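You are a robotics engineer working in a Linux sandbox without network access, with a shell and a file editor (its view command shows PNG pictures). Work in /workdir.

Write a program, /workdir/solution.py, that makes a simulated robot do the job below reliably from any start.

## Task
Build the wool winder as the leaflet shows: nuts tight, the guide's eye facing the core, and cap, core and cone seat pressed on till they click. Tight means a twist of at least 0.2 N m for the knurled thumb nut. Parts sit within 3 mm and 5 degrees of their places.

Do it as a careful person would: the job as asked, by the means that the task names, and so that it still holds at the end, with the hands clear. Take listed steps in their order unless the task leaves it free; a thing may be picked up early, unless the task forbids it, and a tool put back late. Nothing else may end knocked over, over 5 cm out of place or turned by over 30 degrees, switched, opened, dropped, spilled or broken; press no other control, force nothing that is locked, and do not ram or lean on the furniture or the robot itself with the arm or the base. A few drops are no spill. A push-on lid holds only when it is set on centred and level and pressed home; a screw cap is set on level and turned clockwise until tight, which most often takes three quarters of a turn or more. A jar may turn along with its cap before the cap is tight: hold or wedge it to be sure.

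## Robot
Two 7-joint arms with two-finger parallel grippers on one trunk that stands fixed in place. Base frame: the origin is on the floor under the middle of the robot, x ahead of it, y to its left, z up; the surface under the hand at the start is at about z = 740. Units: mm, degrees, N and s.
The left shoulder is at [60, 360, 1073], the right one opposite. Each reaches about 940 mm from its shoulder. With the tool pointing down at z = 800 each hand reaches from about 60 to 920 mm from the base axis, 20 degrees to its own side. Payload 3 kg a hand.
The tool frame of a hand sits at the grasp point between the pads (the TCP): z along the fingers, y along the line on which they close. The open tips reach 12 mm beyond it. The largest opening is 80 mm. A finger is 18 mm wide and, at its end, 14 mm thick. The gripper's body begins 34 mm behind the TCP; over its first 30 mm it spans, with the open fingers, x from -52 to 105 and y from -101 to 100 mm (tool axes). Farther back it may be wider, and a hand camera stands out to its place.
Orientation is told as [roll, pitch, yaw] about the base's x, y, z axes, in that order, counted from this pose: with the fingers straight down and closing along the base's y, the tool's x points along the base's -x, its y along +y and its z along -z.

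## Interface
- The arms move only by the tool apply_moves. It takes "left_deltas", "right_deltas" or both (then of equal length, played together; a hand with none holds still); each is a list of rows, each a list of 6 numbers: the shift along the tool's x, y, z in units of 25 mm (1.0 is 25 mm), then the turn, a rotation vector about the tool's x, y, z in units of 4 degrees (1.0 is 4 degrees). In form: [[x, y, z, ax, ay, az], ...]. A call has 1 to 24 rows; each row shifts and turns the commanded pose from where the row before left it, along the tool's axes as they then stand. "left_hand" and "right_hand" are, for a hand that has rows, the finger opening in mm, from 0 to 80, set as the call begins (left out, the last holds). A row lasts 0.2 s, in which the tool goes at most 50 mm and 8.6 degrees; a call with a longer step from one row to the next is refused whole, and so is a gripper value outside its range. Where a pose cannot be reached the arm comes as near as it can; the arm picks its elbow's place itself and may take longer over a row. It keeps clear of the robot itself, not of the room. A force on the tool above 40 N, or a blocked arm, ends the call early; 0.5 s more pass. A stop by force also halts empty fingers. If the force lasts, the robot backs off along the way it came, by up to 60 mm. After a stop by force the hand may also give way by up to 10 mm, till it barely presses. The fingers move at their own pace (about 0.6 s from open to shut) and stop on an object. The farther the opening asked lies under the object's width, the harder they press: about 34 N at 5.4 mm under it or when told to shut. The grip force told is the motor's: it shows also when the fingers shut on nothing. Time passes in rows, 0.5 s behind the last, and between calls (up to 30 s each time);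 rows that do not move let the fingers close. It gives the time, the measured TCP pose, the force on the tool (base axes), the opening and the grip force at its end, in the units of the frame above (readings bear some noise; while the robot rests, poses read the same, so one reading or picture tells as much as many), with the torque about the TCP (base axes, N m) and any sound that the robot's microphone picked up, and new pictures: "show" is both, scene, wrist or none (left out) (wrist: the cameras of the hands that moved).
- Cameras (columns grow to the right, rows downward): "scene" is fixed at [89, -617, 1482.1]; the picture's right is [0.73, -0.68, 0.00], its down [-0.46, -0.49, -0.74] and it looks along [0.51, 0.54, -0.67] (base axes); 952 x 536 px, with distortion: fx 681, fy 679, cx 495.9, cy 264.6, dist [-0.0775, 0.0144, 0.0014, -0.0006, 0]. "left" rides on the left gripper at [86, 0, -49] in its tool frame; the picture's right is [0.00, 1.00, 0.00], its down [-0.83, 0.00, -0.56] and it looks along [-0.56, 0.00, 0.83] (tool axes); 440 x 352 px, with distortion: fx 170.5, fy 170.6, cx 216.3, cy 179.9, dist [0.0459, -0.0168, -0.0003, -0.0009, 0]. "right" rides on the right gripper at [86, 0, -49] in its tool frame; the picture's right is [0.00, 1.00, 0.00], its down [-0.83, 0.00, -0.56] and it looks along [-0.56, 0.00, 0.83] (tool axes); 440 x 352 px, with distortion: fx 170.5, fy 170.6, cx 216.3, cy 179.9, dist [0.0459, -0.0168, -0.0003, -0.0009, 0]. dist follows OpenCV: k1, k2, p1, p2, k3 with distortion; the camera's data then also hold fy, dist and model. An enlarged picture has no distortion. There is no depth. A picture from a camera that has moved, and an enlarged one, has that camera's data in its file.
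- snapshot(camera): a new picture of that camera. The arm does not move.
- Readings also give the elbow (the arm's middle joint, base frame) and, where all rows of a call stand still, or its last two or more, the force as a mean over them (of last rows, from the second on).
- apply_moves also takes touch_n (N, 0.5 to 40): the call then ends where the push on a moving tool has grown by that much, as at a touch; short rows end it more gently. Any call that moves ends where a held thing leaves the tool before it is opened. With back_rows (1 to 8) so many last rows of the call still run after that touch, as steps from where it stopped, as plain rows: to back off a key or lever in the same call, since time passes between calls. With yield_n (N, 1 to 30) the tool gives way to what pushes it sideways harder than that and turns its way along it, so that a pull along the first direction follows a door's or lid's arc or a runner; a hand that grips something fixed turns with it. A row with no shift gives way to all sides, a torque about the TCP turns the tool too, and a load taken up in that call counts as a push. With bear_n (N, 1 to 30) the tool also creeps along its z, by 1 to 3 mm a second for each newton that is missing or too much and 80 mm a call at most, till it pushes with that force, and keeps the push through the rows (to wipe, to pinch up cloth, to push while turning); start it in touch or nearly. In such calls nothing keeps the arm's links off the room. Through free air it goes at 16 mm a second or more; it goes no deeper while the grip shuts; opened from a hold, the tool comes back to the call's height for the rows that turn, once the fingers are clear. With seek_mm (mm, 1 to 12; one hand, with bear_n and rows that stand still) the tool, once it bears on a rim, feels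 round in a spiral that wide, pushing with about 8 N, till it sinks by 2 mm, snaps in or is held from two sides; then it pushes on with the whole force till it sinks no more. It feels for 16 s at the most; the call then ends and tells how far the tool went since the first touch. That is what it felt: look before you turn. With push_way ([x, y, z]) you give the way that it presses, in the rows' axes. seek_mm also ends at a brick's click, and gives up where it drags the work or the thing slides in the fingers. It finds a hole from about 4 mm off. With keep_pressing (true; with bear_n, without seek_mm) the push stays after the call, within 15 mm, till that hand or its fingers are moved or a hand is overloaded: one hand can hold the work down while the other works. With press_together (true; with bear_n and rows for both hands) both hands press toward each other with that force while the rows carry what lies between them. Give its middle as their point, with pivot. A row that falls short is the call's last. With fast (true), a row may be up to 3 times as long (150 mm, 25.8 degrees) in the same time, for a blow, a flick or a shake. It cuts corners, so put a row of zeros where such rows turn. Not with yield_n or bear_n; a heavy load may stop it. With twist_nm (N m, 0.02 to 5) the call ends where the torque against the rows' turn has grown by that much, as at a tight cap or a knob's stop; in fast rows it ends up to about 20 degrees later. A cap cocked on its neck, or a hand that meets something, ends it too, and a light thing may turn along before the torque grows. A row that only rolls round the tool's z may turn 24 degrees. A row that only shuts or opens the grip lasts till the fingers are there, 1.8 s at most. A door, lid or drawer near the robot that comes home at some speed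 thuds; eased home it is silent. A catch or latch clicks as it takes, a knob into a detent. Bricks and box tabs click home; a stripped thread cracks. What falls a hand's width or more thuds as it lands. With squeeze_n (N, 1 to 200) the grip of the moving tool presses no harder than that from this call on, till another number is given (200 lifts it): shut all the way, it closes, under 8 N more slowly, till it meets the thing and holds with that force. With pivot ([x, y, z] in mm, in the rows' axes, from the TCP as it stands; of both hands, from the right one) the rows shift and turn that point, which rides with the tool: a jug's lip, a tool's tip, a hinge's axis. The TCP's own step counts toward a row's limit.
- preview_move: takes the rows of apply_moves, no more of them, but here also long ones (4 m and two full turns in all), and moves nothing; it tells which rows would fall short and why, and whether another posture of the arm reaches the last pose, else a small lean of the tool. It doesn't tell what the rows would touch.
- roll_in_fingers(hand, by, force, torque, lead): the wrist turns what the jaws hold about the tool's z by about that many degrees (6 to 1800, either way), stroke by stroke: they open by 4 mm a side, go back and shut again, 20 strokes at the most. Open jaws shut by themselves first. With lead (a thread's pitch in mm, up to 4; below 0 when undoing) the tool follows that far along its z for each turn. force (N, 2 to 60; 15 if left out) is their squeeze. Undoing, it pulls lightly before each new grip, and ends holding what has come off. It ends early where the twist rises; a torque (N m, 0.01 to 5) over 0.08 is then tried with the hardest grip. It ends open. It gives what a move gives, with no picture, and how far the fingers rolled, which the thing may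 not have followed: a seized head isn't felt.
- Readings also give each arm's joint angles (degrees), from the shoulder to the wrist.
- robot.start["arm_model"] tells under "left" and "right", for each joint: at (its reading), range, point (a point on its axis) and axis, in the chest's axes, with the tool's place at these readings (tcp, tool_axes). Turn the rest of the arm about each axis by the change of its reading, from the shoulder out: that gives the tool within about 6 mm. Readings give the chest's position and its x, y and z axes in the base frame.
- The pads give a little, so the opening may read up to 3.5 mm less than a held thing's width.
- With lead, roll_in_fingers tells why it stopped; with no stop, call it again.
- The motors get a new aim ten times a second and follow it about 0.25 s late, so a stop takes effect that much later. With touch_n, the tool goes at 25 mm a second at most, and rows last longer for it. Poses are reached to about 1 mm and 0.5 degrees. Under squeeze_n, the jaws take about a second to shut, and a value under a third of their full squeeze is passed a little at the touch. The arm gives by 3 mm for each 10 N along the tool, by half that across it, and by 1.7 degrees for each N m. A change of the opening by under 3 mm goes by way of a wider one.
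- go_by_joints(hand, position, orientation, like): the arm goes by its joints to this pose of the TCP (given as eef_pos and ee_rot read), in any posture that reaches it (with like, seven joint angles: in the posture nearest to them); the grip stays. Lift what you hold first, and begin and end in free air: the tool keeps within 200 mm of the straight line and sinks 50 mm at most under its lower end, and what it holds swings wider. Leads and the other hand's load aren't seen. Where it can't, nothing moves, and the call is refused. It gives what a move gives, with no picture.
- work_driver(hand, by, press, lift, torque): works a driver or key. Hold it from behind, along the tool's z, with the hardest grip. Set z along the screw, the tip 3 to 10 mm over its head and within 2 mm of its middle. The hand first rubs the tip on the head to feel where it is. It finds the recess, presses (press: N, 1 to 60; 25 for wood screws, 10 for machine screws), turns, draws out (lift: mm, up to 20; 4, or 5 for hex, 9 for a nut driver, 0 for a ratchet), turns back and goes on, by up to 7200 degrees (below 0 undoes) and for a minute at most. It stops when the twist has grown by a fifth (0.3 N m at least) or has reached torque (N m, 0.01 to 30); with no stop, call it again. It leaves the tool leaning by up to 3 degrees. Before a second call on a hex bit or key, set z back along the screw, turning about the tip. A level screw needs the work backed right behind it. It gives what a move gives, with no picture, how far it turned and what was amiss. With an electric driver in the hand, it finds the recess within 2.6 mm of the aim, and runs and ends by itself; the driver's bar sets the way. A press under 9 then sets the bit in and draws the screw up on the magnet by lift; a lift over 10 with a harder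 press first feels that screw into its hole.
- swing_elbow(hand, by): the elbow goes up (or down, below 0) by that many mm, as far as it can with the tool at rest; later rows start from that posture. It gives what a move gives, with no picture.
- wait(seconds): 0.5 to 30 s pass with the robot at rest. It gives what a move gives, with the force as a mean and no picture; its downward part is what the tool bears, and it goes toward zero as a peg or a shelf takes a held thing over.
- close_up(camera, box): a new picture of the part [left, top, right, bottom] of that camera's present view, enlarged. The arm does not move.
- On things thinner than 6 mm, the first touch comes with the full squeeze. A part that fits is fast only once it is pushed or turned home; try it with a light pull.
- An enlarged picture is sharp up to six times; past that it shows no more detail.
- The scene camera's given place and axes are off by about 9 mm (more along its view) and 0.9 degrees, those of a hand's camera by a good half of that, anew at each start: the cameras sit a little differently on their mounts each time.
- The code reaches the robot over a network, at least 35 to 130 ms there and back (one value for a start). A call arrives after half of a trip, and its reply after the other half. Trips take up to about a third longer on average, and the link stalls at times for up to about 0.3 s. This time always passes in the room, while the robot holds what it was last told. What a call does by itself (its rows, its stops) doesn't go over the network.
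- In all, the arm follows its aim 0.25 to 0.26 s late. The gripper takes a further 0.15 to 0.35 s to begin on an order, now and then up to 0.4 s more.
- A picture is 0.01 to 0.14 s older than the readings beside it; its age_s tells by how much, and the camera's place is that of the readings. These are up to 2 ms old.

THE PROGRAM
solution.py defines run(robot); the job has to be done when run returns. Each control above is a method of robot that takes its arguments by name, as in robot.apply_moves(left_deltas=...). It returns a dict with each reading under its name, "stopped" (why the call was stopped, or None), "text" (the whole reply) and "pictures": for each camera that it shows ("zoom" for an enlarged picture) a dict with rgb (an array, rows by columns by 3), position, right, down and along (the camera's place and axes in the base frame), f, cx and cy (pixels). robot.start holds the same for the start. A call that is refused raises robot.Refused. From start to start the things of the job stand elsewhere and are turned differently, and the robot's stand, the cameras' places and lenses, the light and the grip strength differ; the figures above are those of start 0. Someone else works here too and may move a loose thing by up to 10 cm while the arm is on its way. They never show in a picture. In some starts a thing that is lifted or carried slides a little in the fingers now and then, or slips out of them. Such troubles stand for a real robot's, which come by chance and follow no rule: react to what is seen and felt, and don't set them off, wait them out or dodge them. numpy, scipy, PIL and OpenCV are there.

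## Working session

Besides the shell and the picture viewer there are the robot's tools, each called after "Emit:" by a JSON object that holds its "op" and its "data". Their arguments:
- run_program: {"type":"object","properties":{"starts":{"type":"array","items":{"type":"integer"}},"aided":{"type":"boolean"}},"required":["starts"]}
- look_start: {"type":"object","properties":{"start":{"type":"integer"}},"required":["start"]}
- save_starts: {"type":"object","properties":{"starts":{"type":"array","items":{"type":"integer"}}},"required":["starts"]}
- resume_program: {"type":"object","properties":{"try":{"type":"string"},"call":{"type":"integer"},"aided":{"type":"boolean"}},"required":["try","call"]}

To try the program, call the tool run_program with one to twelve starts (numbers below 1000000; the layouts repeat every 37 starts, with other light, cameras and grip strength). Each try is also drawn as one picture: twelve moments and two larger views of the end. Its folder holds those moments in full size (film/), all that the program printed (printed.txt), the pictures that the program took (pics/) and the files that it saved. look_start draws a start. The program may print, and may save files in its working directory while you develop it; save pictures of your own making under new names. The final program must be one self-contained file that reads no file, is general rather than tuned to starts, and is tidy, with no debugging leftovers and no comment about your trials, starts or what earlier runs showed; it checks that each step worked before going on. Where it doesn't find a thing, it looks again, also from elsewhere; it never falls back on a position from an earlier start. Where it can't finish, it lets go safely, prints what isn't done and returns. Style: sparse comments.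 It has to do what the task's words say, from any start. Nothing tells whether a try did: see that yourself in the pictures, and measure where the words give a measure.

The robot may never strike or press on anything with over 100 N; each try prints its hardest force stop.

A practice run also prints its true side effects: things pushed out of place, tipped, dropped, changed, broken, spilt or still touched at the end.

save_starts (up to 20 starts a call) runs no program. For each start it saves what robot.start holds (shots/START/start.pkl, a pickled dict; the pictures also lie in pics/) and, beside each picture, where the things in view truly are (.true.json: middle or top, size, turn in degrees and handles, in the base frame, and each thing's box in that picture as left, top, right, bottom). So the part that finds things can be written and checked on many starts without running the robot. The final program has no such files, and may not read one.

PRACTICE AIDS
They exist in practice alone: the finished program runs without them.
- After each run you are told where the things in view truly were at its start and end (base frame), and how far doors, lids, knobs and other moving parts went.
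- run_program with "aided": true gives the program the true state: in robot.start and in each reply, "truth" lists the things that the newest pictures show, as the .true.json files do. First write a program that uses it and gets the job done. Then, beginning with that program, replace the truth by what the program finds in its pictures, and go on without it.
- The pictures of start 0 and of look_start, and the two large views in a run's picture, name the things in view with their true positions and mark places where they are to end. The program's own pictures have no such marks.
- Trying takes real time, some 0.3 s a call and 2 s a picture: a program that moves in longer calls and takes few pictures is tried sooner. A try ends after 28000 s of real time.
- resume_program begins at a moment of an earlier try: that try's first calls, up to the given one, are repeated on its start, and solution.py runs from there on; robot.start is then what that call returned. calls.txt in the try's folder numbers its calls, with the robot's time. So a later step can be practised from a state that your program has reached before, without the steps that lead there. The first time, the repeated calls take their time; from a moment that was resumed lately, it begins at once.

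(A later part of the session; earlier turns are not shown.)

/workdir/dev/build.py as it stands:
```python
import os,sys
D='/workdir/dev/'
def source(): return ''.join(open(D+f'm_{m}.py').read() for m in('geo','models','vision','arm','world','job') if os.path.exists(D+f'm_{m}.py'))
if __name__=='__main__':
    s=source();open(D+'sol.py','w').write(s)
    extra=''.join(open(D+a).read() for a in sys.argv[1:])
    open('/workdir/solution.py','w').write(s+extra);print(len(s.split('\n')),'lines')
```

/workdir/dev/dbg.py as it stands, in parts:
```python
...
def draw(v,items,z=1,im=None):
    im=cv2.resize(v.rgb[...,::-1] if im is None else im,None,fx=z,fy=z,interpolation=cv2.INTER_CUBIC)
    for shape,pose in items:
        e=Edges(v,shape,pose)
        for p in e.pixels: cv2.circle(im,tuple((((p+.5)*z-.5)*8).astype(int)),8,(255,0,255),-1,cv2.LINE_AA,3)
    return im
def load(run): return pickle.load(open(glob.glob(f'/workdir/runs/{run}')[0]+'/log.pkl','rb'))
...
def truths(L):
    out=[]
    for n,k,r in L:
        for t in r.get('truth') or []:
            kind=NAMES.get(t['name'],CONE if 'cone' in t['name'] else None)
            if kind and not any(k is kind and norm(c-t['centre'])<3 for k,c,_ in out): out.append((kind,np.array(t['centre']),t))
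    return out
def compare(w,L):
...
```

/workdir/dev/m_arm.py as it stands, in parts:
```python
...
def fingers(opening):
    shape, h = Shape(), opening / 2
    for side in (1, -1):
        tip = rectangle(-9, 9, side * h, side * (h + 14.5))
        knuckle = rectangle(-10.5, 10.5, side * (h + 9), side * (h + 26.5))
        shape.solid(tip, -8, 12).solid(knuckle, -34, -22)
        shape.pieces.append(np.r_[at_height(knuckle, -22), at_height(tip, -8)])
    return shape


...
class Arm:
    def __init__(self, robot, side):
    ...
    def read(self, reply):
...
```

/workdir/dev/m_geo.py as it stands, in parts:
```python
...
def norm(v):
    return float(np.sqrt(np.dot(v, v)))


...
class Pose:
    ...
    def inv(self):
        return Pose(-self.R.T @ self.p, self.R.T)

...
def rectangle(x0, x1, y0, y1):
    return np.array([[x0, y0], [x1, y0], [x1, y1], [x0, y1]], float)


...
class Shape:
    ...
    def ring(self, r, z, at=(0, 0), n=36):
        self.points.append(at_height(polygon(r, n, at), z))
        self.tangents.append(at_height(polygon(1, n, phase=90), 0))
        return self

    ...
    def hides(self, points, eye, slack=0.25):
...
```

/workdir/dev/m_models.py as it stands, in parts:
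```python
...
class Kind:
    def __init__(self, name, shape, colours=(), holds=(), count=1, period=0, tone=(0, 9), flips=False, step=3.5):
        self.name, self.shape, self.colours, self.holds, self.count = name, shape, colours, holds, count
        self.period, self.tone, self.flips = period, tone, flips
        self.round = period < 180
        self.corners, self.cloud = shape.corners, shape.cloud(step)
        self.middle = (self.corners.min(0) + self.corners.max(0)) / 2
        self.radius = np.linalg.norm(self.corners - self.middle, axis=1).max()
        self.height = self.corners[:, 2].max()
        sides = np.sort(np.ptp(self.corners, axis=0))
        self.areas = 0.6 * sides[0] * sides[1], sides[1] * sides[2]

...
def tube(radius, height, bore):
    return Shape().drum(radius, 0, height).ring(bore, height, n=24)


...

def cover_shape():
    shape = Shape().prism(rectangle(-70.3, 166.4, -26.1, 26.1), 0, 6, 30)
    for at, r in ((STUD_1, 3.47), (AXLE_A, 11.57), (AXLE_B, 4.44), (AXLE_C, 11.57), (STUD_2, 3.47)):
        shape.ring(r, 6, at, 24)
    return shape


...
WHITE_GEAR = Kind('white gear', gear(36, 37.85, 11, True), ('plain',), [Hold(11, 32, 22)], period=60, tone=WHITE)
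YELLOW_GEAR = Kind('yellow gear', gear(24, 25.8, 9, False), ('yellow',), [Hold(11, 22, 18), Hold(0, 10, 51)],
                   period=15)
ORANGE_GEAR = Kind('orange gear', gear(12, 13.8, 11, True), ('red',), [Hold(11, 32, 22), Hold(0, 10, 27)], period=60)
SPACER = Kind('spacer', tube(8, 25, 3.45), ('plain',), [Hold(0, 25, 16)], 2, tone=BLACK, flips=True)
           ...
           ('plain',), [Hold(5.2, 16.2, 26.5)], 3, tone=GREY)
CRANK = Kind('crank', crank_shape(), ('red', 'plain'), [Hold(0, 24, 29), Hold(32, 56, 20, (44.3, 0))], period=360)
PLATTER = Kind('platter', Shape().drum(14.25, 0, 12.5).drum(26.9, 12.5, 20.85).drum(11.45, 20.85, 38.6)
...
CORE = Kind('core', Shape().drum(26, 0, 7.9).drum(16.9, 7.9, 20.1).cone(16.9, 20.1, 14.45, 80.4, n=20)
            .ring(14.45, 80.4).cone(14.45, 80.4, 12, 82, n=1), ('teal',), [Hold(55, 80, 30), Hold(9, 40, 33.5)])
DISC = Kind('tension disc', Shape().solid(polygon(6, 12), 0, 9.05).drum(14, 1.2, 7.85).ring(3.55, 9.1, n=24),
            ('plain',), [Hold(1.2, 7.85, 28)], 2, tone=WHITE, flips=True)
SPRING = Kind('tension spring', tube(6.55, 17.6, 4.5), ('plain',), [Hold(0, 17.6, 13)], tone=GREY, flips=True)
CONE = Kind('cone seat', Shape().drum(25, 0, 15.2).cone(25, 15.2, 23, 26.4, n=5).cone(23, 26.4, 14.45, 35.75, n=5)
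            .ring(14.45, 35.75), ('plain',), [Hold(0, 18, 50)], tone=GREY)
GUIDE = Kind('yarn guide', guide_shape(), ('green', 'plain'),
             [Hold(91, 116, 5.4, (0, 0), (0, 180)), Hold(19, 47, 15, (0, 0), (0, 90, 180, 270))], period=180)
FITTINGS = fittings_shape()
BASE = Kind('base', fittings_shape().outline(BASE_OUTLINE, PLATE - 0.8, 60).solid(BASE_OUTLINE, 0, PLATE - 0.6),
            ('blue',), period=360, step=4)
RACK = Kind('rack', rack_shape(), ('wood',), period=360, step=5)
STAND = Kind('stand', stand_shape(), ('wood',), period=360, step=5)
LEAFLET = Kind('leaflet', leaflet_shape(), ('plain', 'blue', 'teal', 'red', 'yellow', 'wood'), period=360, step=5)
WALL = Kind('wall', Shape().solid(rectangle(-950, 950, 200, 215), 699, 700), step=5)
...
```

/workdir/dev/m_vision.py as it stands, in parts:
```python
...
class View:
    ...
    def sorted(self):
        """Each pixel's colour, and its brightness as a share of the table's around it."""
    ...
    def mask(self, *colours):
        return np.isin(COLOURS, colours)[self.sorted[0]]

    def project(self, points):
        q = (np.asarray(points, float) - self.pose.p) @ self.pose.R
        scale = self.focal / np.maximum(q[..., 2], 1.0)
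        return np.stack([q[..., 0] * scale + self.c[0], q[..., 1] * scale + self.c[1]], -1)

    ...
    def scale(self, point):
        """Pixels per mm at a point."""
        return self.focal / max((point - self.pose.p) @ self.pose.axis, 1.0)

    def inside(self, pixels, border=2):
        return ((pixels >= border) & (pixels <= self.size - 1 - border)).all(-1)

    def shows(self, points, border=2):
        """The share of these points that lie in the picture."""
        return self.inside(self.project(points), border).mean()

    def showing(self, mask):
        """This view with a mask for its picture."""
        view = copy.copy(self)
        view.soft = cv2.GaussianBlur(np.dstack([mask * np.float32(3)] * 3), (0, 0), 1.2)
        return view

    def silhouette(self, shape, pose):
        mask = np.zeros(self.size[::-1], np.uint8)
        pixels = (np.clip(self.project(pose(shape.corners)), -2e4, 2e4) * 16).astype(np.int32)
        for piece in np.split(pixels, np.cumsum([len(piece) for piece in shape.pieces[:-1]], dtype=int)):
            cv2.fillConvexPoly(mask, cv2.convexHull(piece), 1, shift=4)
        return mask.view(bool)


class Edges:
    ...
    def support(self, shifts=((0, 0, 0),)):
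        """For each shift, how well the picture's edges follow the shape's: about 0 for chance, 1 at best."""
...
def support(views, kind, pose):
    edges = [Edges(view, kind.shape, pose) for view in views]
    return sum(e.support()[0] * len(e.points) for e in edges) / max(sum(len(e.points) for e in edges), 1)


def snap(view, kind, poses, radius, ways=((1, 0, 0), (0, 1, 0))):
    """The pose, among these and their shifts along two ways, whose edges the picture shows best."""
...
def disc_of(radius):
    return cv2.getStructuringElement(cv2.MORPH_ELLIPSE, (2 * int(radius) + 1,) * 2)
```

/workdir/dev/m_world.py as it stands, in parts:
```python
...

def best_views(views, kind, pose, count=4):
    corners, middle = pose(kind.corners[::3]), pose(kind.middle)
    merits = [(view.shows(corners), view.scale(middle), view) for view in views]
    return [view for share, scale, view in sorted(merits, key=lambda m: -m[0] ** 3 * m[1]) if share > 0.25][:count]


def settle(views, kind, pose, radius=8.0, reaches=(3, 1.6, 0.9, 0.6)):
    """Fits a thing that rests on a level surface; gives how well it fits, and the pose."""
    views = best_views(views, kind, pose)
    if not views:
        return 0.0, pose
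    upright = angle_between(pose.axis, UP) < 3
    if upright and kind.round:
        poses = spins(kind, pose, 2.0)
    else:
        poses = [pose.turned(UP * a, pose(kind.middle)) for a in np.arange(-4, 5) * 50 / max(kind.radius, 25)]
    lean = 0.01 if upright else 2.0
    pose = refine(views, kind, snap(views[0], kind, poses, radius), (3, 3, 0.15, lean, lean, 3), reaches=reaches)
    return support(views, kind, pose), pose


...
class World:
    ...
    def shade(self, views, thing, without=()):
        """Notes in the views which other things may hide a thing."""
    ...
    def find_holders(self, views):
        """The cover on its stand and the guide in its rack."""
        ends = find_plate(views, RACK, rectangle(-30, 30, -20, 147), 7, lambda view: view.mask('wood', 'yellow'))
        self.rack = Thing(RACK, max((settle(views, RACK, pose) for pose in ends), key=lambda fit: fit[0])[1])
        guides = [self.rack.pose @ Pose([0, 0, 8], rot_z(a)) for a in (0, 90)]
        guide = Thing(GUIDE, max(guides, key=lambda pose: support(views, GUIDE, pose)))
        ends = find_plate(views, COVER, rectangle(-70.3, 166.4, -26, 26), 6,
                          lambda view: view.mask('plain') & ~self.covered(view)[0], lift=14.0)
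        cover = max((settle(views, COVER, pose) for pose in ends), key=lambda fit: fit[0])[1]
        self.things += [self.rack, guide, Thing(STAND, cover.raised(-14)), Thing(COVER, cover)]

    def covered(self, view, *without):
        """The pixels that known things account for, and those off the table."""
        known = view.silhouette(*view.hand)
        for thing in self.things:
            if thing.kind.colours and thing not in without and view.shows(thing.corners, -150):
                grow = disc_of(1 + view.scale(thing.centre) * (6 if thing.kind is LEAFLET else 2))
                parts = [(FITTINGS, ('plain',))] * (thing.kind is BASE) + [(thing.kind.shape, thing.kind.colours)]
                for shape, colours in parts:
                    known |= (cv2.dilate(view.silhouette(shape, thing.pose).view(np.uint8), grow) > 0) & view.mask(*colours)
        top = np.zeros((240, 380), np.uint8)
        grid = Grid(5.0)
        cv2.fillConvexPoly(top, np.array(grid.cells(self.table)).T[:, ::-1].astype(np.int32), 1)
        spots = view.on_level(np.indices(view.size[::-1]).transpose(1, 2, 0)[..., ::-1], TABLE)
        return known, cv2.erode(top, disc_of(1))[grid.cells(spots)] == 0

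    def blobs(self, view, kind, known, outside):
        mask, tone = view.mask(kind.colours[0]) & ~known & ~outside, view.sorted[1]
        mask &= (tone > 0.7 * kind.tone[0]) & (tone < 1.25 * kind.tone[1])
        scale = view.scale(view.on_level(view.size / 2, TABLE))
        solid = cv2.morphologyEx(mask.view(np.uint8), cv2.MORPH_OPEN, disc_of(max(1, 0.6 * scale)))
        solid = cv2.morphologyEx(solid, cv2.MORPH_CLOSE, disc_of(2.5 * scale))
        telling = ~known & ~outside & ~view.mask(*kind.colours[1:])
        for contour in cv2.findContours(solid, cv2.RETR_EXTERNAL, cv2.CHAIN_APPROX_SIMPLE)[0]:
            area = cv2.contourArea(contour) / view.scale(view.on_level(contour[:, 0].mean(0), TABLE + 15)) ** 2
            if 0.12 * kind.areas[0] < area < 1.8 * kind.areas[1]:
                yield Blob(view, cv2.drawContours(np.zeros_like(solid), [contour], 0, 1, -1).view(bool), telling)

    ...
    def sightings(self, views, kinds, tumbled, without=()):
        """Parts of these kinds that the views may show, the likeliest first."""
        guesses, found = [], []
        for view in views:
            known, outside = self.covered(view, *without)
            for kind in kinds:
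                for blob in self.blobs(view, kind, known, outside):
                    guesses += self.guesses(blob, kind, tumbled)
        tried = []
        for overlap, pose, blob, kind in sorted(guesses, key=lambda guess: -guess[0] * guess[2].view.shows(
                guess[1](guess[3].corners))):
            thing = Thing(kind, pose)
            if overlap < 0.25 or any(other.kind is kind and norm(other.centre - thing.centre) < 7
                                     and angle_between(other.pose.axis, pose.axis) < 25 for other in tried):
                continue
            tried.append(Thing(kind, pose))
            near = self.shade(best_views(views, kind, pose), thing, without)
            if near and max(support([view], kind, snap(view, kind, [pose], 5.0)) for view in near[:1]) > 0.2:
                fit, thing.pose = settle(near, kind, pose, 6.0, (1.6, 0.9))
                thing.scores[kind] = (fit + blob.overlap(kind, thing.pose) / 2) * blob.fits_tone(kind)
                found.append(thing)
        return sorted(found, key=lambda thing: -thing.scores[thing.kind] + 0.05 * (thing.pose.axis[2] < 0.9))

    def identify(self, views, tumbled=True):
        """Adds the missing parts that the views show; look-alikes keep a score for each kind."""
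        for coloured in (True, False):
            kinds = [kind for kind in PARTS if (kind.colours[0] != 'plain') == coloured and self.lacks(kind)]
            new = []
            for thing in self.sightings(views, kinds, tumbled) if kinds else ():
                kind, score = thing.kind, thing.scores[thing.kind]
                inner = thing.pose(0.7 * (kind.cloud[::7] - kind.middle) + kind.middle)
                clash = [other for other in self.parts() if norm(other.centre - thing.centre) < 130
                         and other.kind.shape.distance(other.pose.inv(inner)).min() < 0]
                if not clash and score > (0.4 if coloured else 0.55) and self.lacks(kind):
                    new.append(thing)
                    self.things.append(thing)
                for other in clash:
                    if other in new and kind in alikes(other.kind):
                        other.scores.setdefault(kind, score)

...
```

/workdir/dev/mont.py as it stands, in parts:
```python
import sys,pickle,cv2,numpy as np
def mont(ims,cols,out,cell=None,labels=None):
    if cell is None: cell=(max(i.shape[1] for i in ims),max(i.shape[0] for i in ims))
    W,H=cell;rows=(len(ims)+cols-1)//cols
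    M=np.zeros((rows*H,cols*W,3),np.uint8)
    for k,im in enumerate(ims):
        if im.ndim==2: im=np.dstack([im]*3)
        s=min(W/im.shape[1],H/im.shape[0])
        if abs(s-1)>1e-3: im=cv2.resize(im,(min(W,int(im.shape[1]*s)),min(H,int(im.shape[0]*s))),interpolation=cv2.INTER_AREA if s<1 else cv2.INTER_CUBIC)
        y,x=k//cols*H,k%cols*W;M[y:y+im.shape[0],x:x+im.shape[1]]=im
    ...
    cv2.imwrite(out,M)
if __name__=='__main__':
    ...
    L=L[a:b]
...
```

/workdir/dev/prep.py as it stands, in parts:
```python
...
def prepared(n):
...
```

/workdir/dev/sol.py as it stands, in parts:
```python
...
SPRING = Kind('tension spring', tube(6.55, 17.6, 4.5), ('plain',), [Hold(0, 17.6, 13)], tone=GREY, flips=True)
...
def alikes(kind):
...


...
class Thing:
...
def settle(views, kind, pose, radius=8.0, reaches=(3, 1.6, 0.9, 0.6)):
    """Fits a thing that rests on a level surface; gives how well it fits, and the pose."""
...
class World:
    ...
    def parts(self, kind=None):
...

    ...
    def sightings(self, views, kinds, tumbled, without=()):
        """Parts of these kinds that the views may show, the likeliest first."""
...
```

View /tmp/a.png

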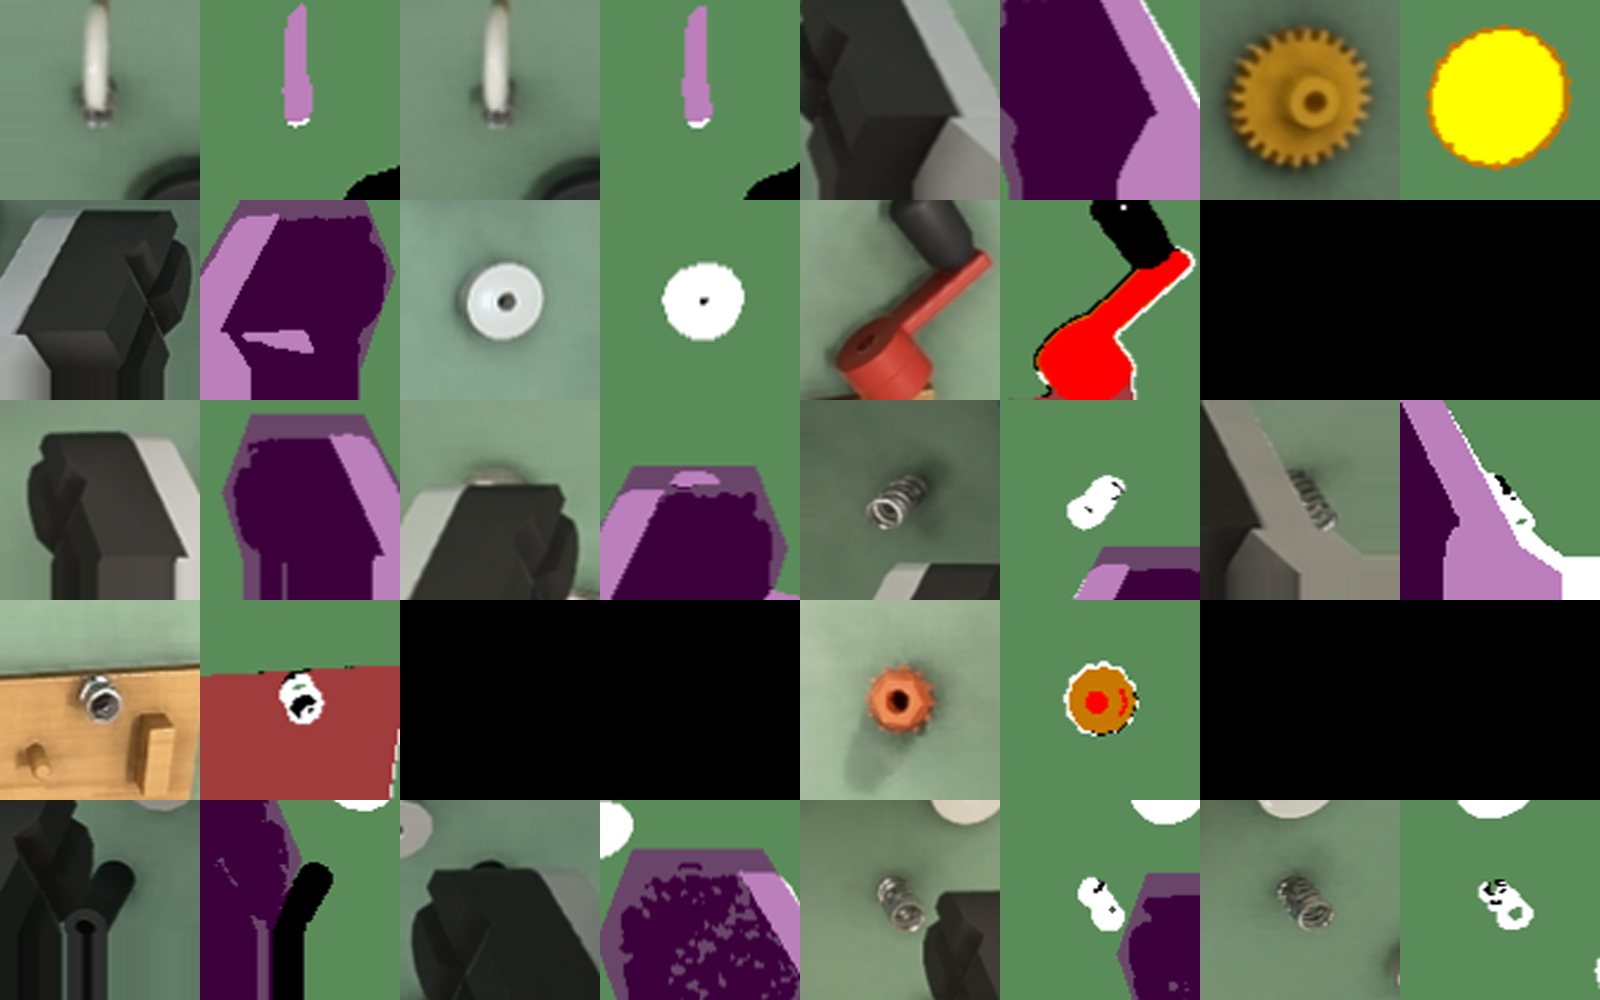

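```bash
cd /workdir/dev; python - <<'E'
from dbg import *
ims=[];lab=[]
for n in ('006_start2','010_start2','011_start2','009_start2','008_start2'):
    for i,e in enumerate(load(n)):
        if any(k in e['tag'] for k in('spring','crank')): ims.append(e['pic']['rgb'][...,::-1]);lab.append(f"{n[:3]} {i} {e['tag']}")
print(lab)
mont(ims[:12],4,'/tmp/a.png',(400,320),lab)
E
```

```text
['006 32 spring', '006 33 spring', '006 34 spring', '006 38 crank', '006 39 crank', '006 40 crank', '006 41 crank', '006 42 crank', '010 2 crank held', '010 3 crank under', '010 4 crank held', '011 10 spring held', '011 11 spring done']
```

View /tmp/a.png

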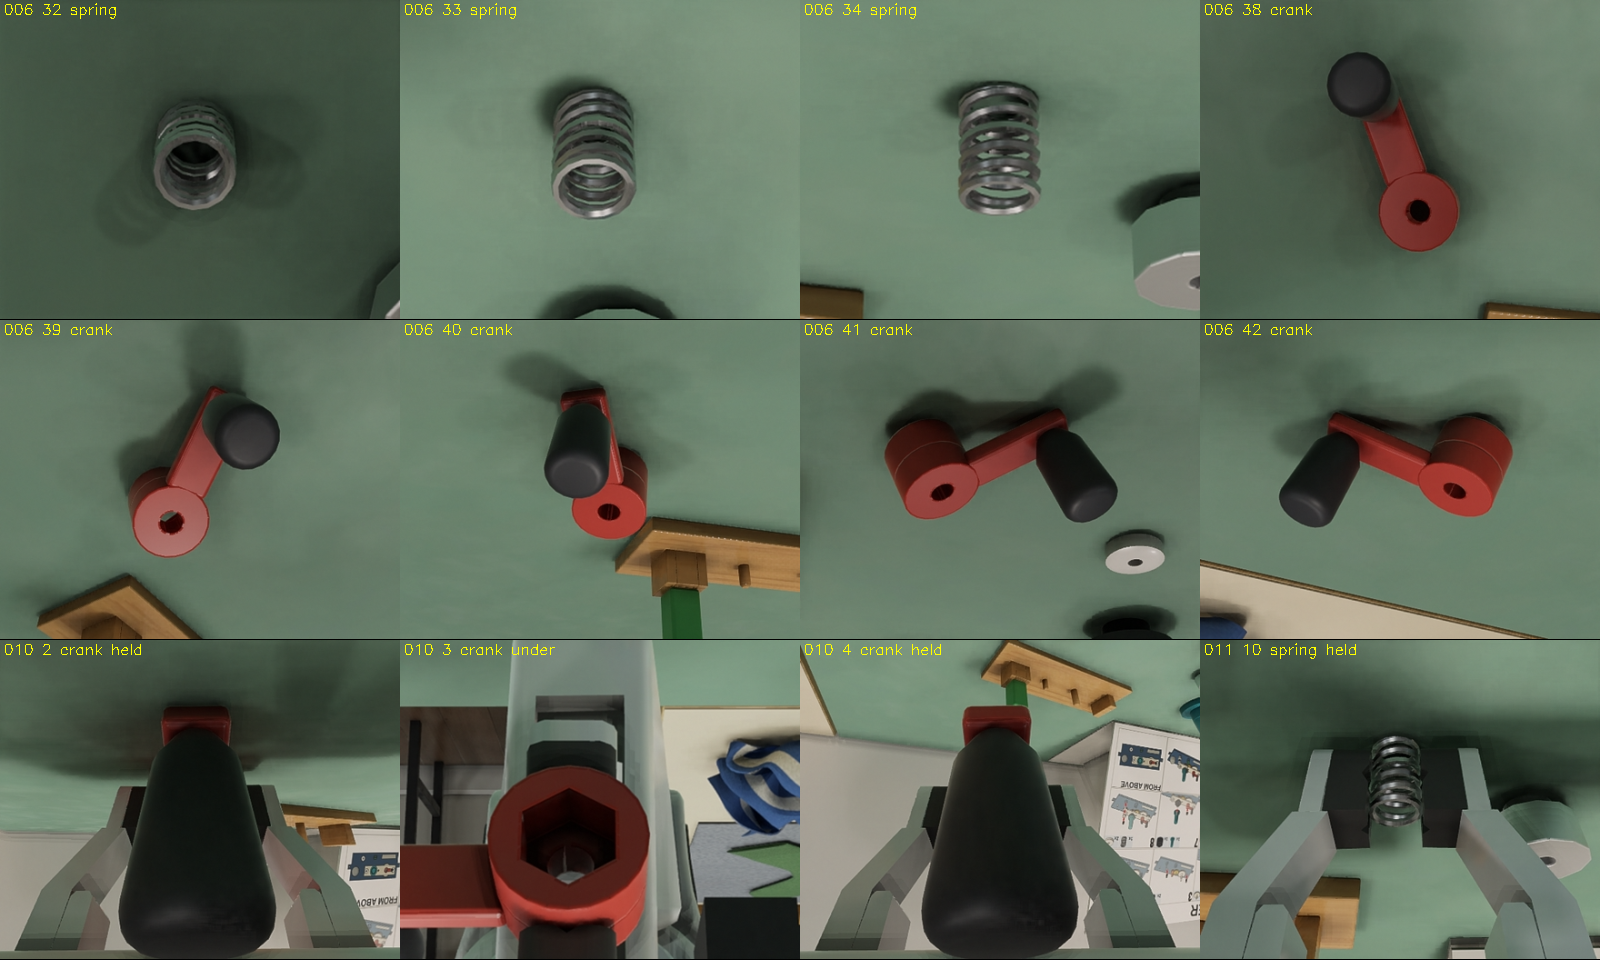

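```bash
cd /workdir/dev; python - <<'E'
s=open('m_models.py').read()
s=s.replace("""    def __init__(self, name, shape, colours=(), holds=(), count=1, period=0, tone=(0, 9), flips=False, step=3.5):
        self.name, self.shape, self.colours, self.holds, self.count = name, shape, colours, holds, count
""","""    def __init__(self, name, shape, colours='', holds=(), count=1, period=0, tone=(0, 9), flips=False, step=3.5):
        self.name, self.shape, self.holds, self.count = name, shape, holds, count
        self.colours, self.trim = (names.split() for names in colours.partition('+')[::2])
""")
for a,b in (("('plain',)","'plain'"),("('yellow',)","'yellow'"),("('red',)","'red wood'"),("('red', 'plain')","'red + plain'"),("('teal',)","'teal'"),("('green', 'plain')","'green + plain'"),("('blue',)","'blue'"),("('wood',)","'wood'"),("('plain', 'blue', 'teal', 'red', 'yellow', 'wood')","'plain blue teal green red yellow wood'")):
    s=s.replace(a,b)
s=s.replace("tube(6.55, 17.6, 4.5)","spring_shape()")
s=s.replace("def cover_shape","""def spring_shape():
    shape = tube(6.55, 17.6, 4.7)
    for k in range(5):
        shape.ring(6.55, 1.6 + 3.2 * k, n=18)
    return shape


def cover_shape""")
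open('m_models.py','w').write(s)
s=open('m_world.py').read()
s=s.replace("[(FITTINGS, ('plain',))] * (thing.kind is BASE) + [(thing.kind.shape, thing.kind.colours)]","[(FITTINGS, ['plain'])] * (kind is BASE) + [(kind.shape, kind.colours + kind.trim)]")
s=s.replace("""            if thing.kind.colours and thing not in without and view.shows(thing.corners, -150):
                grow = disc_of(1 + view.scale(thing.centre) * (6 if thing.kind is LEAFLET else 2))""","""            kind = thing.kind
            if kind.colours and thing not in without and view.shows(thing.corners, -150):
                grow = disc_of(1 + min(view.scale(thing.centre), 8) * (6 if kind is LEAFLET else 1.5))""")
s=s.replace("""                    known |= (cv2.dilate(view.silhouette(shape, thing.pose).view(np.uint8), grow) > 0) & view.mask(*colours)""","""                    grown = cv2.dilate(view.silhouette(shape, thing.pose).view(np.uint8), grow)
                    known |= grown.view(bool) & view.mask(*colours)""")
s=s.replace("view.mask(kind.colours[0])","view.mask(*kind.colours)").replace("view.mask(*kind.colours[1:])","view.mask(*kind.trim)")
a=s.index("def best_views");b=s.index("def settle")
s=s[:a]+'''def best_views(views, kind, pose, count=4):
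    corners, middle = pose(kind.corners[::3]), pose(kind.middle)
    merits = [(view.shows(corners) and view.sees(corners), view.scale(middle), view) for view in views]
    return [view for share, scale, view in sorted(merits, key=lambda m: -m[0] ** 3 * m[1]) if share > 0.3][:count]


'''+s[b:]
s=s.replace("""            near = self.shade(best_views(views, kind, pose), thing, without)
            if near and max(support([view], kind, snap(view, kind, [pose], 5.0)) for view in near[:1]) > 0.2:
""","""            near = best_views(self.shade(views, thing, without), kind, pose)
            if near and (kind is CRANK or support(near[:1], kind, snap(near[0], kind, [pose], 5.0)) > 0.15):
""")
s=s.replace("score > (0.4 if coloured else 0.55)","score > (0.3 if coloured else 0.55)")
open('m_world.py','w').write(s)
s=open('m_vision.py').read()
s=s.replace('''    def showing(self, mask):''','''    def sees(self, points):
        """The share of these points that lie in the picture and behind nothing."""
        seen = self.inside(self.project(points))
        for shape, pose in self.blockers:
            seen[seen] = ~shape.hides(pose.inv(points[seen]), pose.inv(self.pose.p), 0.3)
        return seen.mean()

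    def showing(self, mask):''')
open('m_vision.py','w').write(s)
s=open('m_arm.py').read()
s=s.replace("knuckle = rectangle(-10.5, 10.5, side * (h + 9), side * (h + 26.5))","knuckle = rectangle(-10.5, 10.5, side * (h + 9), side * (h + 27.5))")
open('m_arm.py','w').write(s)
E
python build.py; cat > t.py <<'E'
from prep import *
for n in sys.argv[1:]:
    r,w,views=prepared(n);t=time.time()
    w.identify(views,False)
    print(n,'%.0fs'%(time.time()-t),end=' ');compare(w,r.L)
E
export OMP_NUM_THREADS=1 OPENBLAS_NUM_THREADS=1; python t.py 013_start{0,3,7,8} > /tmp/1.txt 2>&1 & python t.py 013_start{12,15,17,18} > /tmp/2.txt 2>&1; wait; cat /tmp/1.txt /tmp/2.txt
```

```text
1259 lines
013_start0 13s 16 true 18 found; mean err 0.93 max 1.42 min score 0.91 ["tension spring as platter{'platter': 1.03}", 'tension spring[ 845. -305.  749.] off 70', "thumb nut as tension disc{'tension d': 1.17, 'thumb nut': 1.02}", 'thumb nut[579. 310. 748.] off 4']
013_start3 16s 16 true 18 found; mean err 0.91 max 2.68 min score 0.63 ['crank[613. -21. 773.] off 10', "thumb nut as tension disc{'tension d': 1.37, 'thumb nut': 1.37}", 'thumb nut[414. 279. 748.] off 5']
013_start7 15s 16 true 18 found; mean err 1.14 max 1.80 min score 0.7 ['crank[ 666. -290.  757.] off 25', "axle cap as spacer{'spacer': 1.11, 'axle cap': 1.08, 'tension s': 0.92}", 'axle cap[ 465. -265.  748.] off 5', "thumb nut as tension disc{'tension d': 1.25, 'thumb nut': 0.58}", 'thumb nut[686. 279. 748.] off 4']
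013_start8 12s 16 true 18 found; mean err 1.12 max 2.50 min score 0.5 ['crank[ 702. -197.  753.] off 14', "tension spring as crank{'crank': 0.5}", 'tension spring[ 561. -169.  749.] off 157']
013_start12 16s 16 true 18 found; mean err 0.80 max 1.28 min score 0.9 ['tension spring[ 711. -207.  757.] off 9']
013_start15 12s 16 true 18 found; mean err 0.87 max 2.01 min score 0.67 []
013_start17 12s 16 true 18 found; mean err 1.10 max 1.97 min score 0.7 []
013_start18 15s 16 true 18 found; mean err 1.22 max 2.30 min score 0.83 ["tension spring as tension disc{'tension d': 1.31, 'thumb nut': 0.52}", 'tension spring[ 733. -148.  749.] off 50']
```

```bash
cd /workdir/dev; cat > t2.py <<'E'
from prep import *
ims=[]
for n in sys.argv[1:]:
    r,w,views=prepared('013_start'+n)
    w.identify(views,False)
    grp=[t for t in w.parts() if t.kind in alikes(SPRING)]
    print(n,[(t.kind.name,np.round(t.centre).tolist(),round(t.scores[t.kind],2)) for t in grp])
    c=[c for k,c,_ in truths(r.L) if k is SPRING][0]
    for t in grp:w.things.remove(t)
    for t in w.sightings(views,[SPRING],False): print('   ',t.centre,round(t.scores[SPRING],2),norm(t.centre-c)<15)
    th=Thing(SPRING,Pose(c-SPRING.middle));vs=best_views(w.shade(views,th),SPRING,th.pose)
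    f,p=settle(vs,SPRING,th.pose,4.0,(1.6,.9));print('  true fit',f,p.p-th.pose.p,[round(support([v],SPRING,p),2) for v in vs])
    for v in vs[:4]:
        q=v.project(c);h=int(25*v.scale(c));z=6
        im=draw(v,[(SPRING.shape,p)],z);ims.append(cv2.resize(cv2.getRectSubPix(im,(2*h*z,2*h*z),tuple((q*z).astype(float))),(300,300)))
mont(ims,5,'/tmp/a.png')
E
export OMP_NUM_THREADS=1 OPENBLAS_NUM_THREADS=1; python t2.py 8 12 18 0
```

```text
8 [('spacer', [687.0, 329.0, 753.0], np.float64(1.16)), ('spacer', [891.0, 361.0, 752.0], np.float64(1.13)), ('axle cap', [757.0, -92.0, 748.0], np.float64(1.07)), ('axle cap', [902.0, 362.0, 748.0], np.float64(0.87))]
    [691.41 328.35 748.8 ] 0.88 False
    [898.92 360.97 748.8 ] 0.67 False
    [ 561.73 -166.77  748.82] 0.56 True
    [750.45 -89.85 748.79] 0.53 False
    [ 670.45 -197.33  748.79] 0.5 False
    [ 669.53 -188.71  748.8 ] 0.44 False
    [632.38 227.97 760.78] 0.26 False
    [581.21  -8.74 760.79] 0.23 False
    [ 556.53 -184.07  748.8 ] 0.22 False
    [678.99 150.18 760.8 ] 0.2 False
    [711.96 178.84 760.81] 0.18 False
    [592.81 200.83 760.8 ] 0.14 False
    [713.73 200.24 760.81] 0.06 False
  true fit 0.28471583 [ 0.04 -1.23 -0.01] [np.float32(0.38), np.float32(0.35), np.float32(0.23), np.float32(0.12)]
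12 [('spacer', [478.0, 63.0, 752.0], np.float64(1.27)), ('spacer', [471.0, 200.0, 753.0], np.float64(1.26)), ('tension spring', [714.0, -205.0, 749.0], np.float64(1.09)), ('axle cap', [747.0, 75.0, 748.0], np.float64(1.03))]
    [ 713.59 -204.67  748.8 ] 1.09 True
    [ 710.88 -206.7   755.82] 1.05 True
    [744.3   72.16 748.83] 0.77 False
    [ 709.69 -212.53  748.8 ] 0.67 True
    [468.64 206.6  748.81] 0.57 False
    [473.39 195.33 748.79] 0.57 False
    [477.44  60.8  748.79] 0.55 False
    [478.41  58.16 748.8 ] 0.51 False
    [ 709.4  -174.93  755.79] 0.44 False
    [474.22  67.76 748.79] 0.4 False
    [662.21 -37.55 760.79] 0.33 False
    [462.02 217.84 748.79] 0.28 False
    [626.2  -78.37 760.79] 0.28 False
    [476.97  70.84 748.8 ] 0.27 False
    [532.77  -8.29 760.79] 0.24 False
    [663.4  191.35 760.79] 0.23 False
    [531.06  51.34 760.8 ] 0.21 False
    [627.1  148.11 760.82] 0.18 False
    [460.11 204.7  748.79] 0.17 False
  true fit 0.59037906 [-0.51  0.06 -0.01] [np.float32(0.64), np.float32(0.4)]
18 [('spacer', [897.0, 278.0, 752.0], np.float64(1.11)), ('axle cap', [702.0, 10.0, 748.0], np.float64(1.06)), ('spacer', [526.0, 376.0, 752.0], np.float64(1.04)), ('axle cap', [908.0, 278.0, 748.0], np.float64(0.83))]
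    [525.45 380.56 748.8 ] 0.87 False
    [699.41   8.66 748.79] 0.76 False
    [ 732.14 -148.27  748.77] 0.68 True
    [905.08 278.74 748.8 ] 0.65 False
    [ 785.73 -298.21  755.8 ] 0.61 False
    [ 533.41 -162.4   760.79] 0.28 False
    [551.16 102.23 760.81] 0.2 False
    [663.61  76.69 760.8 ] 0.18 False
    [ 661.13 -140.4   760.79] 0.16 False
    [551.7   84.53 760.79] 0.16 False
  true fit 0.3297231 [-1.29 -0.27 -0.01] [np.float32(0.39), np.float32(0.16), np.float32(0.46), np.float32(0.32)]
0 [('spacer', [791.0, 123.0, 753.0], np.float64(1.18)), ('spacer', [889.0, 300.0, 752.0], np.float64(1.17)), ('axle cap', [681.0, -278.0, 748.0], np.float64(0.97)), ('axle cap', [900.0, 300.0, 748.0], np.float64(0.91))]
    [ 676.56 -277.16  748.79] 0.91 False
    [897.02 302.25 748.8 ] 0.74 False
    [800.19 124.15 748.8 ] 0.41 False
    [532.23  59.8  760.79] 0.37 False
    [533.13 -61.47 760.8 ] 0.3 False
    [660.39 178.73 760.82] 0.28 False
    [804.76 123.11 748.8 ] 0.24 False
    [534.09  -6.62 760.81] 0.23 False
    [533.48   0.39 760.8 ] 0.17 False
  true fit 0.18962596 [-3.56  0.51  0.  ] [np.float32(0.18), np.float32(0.2)]
```

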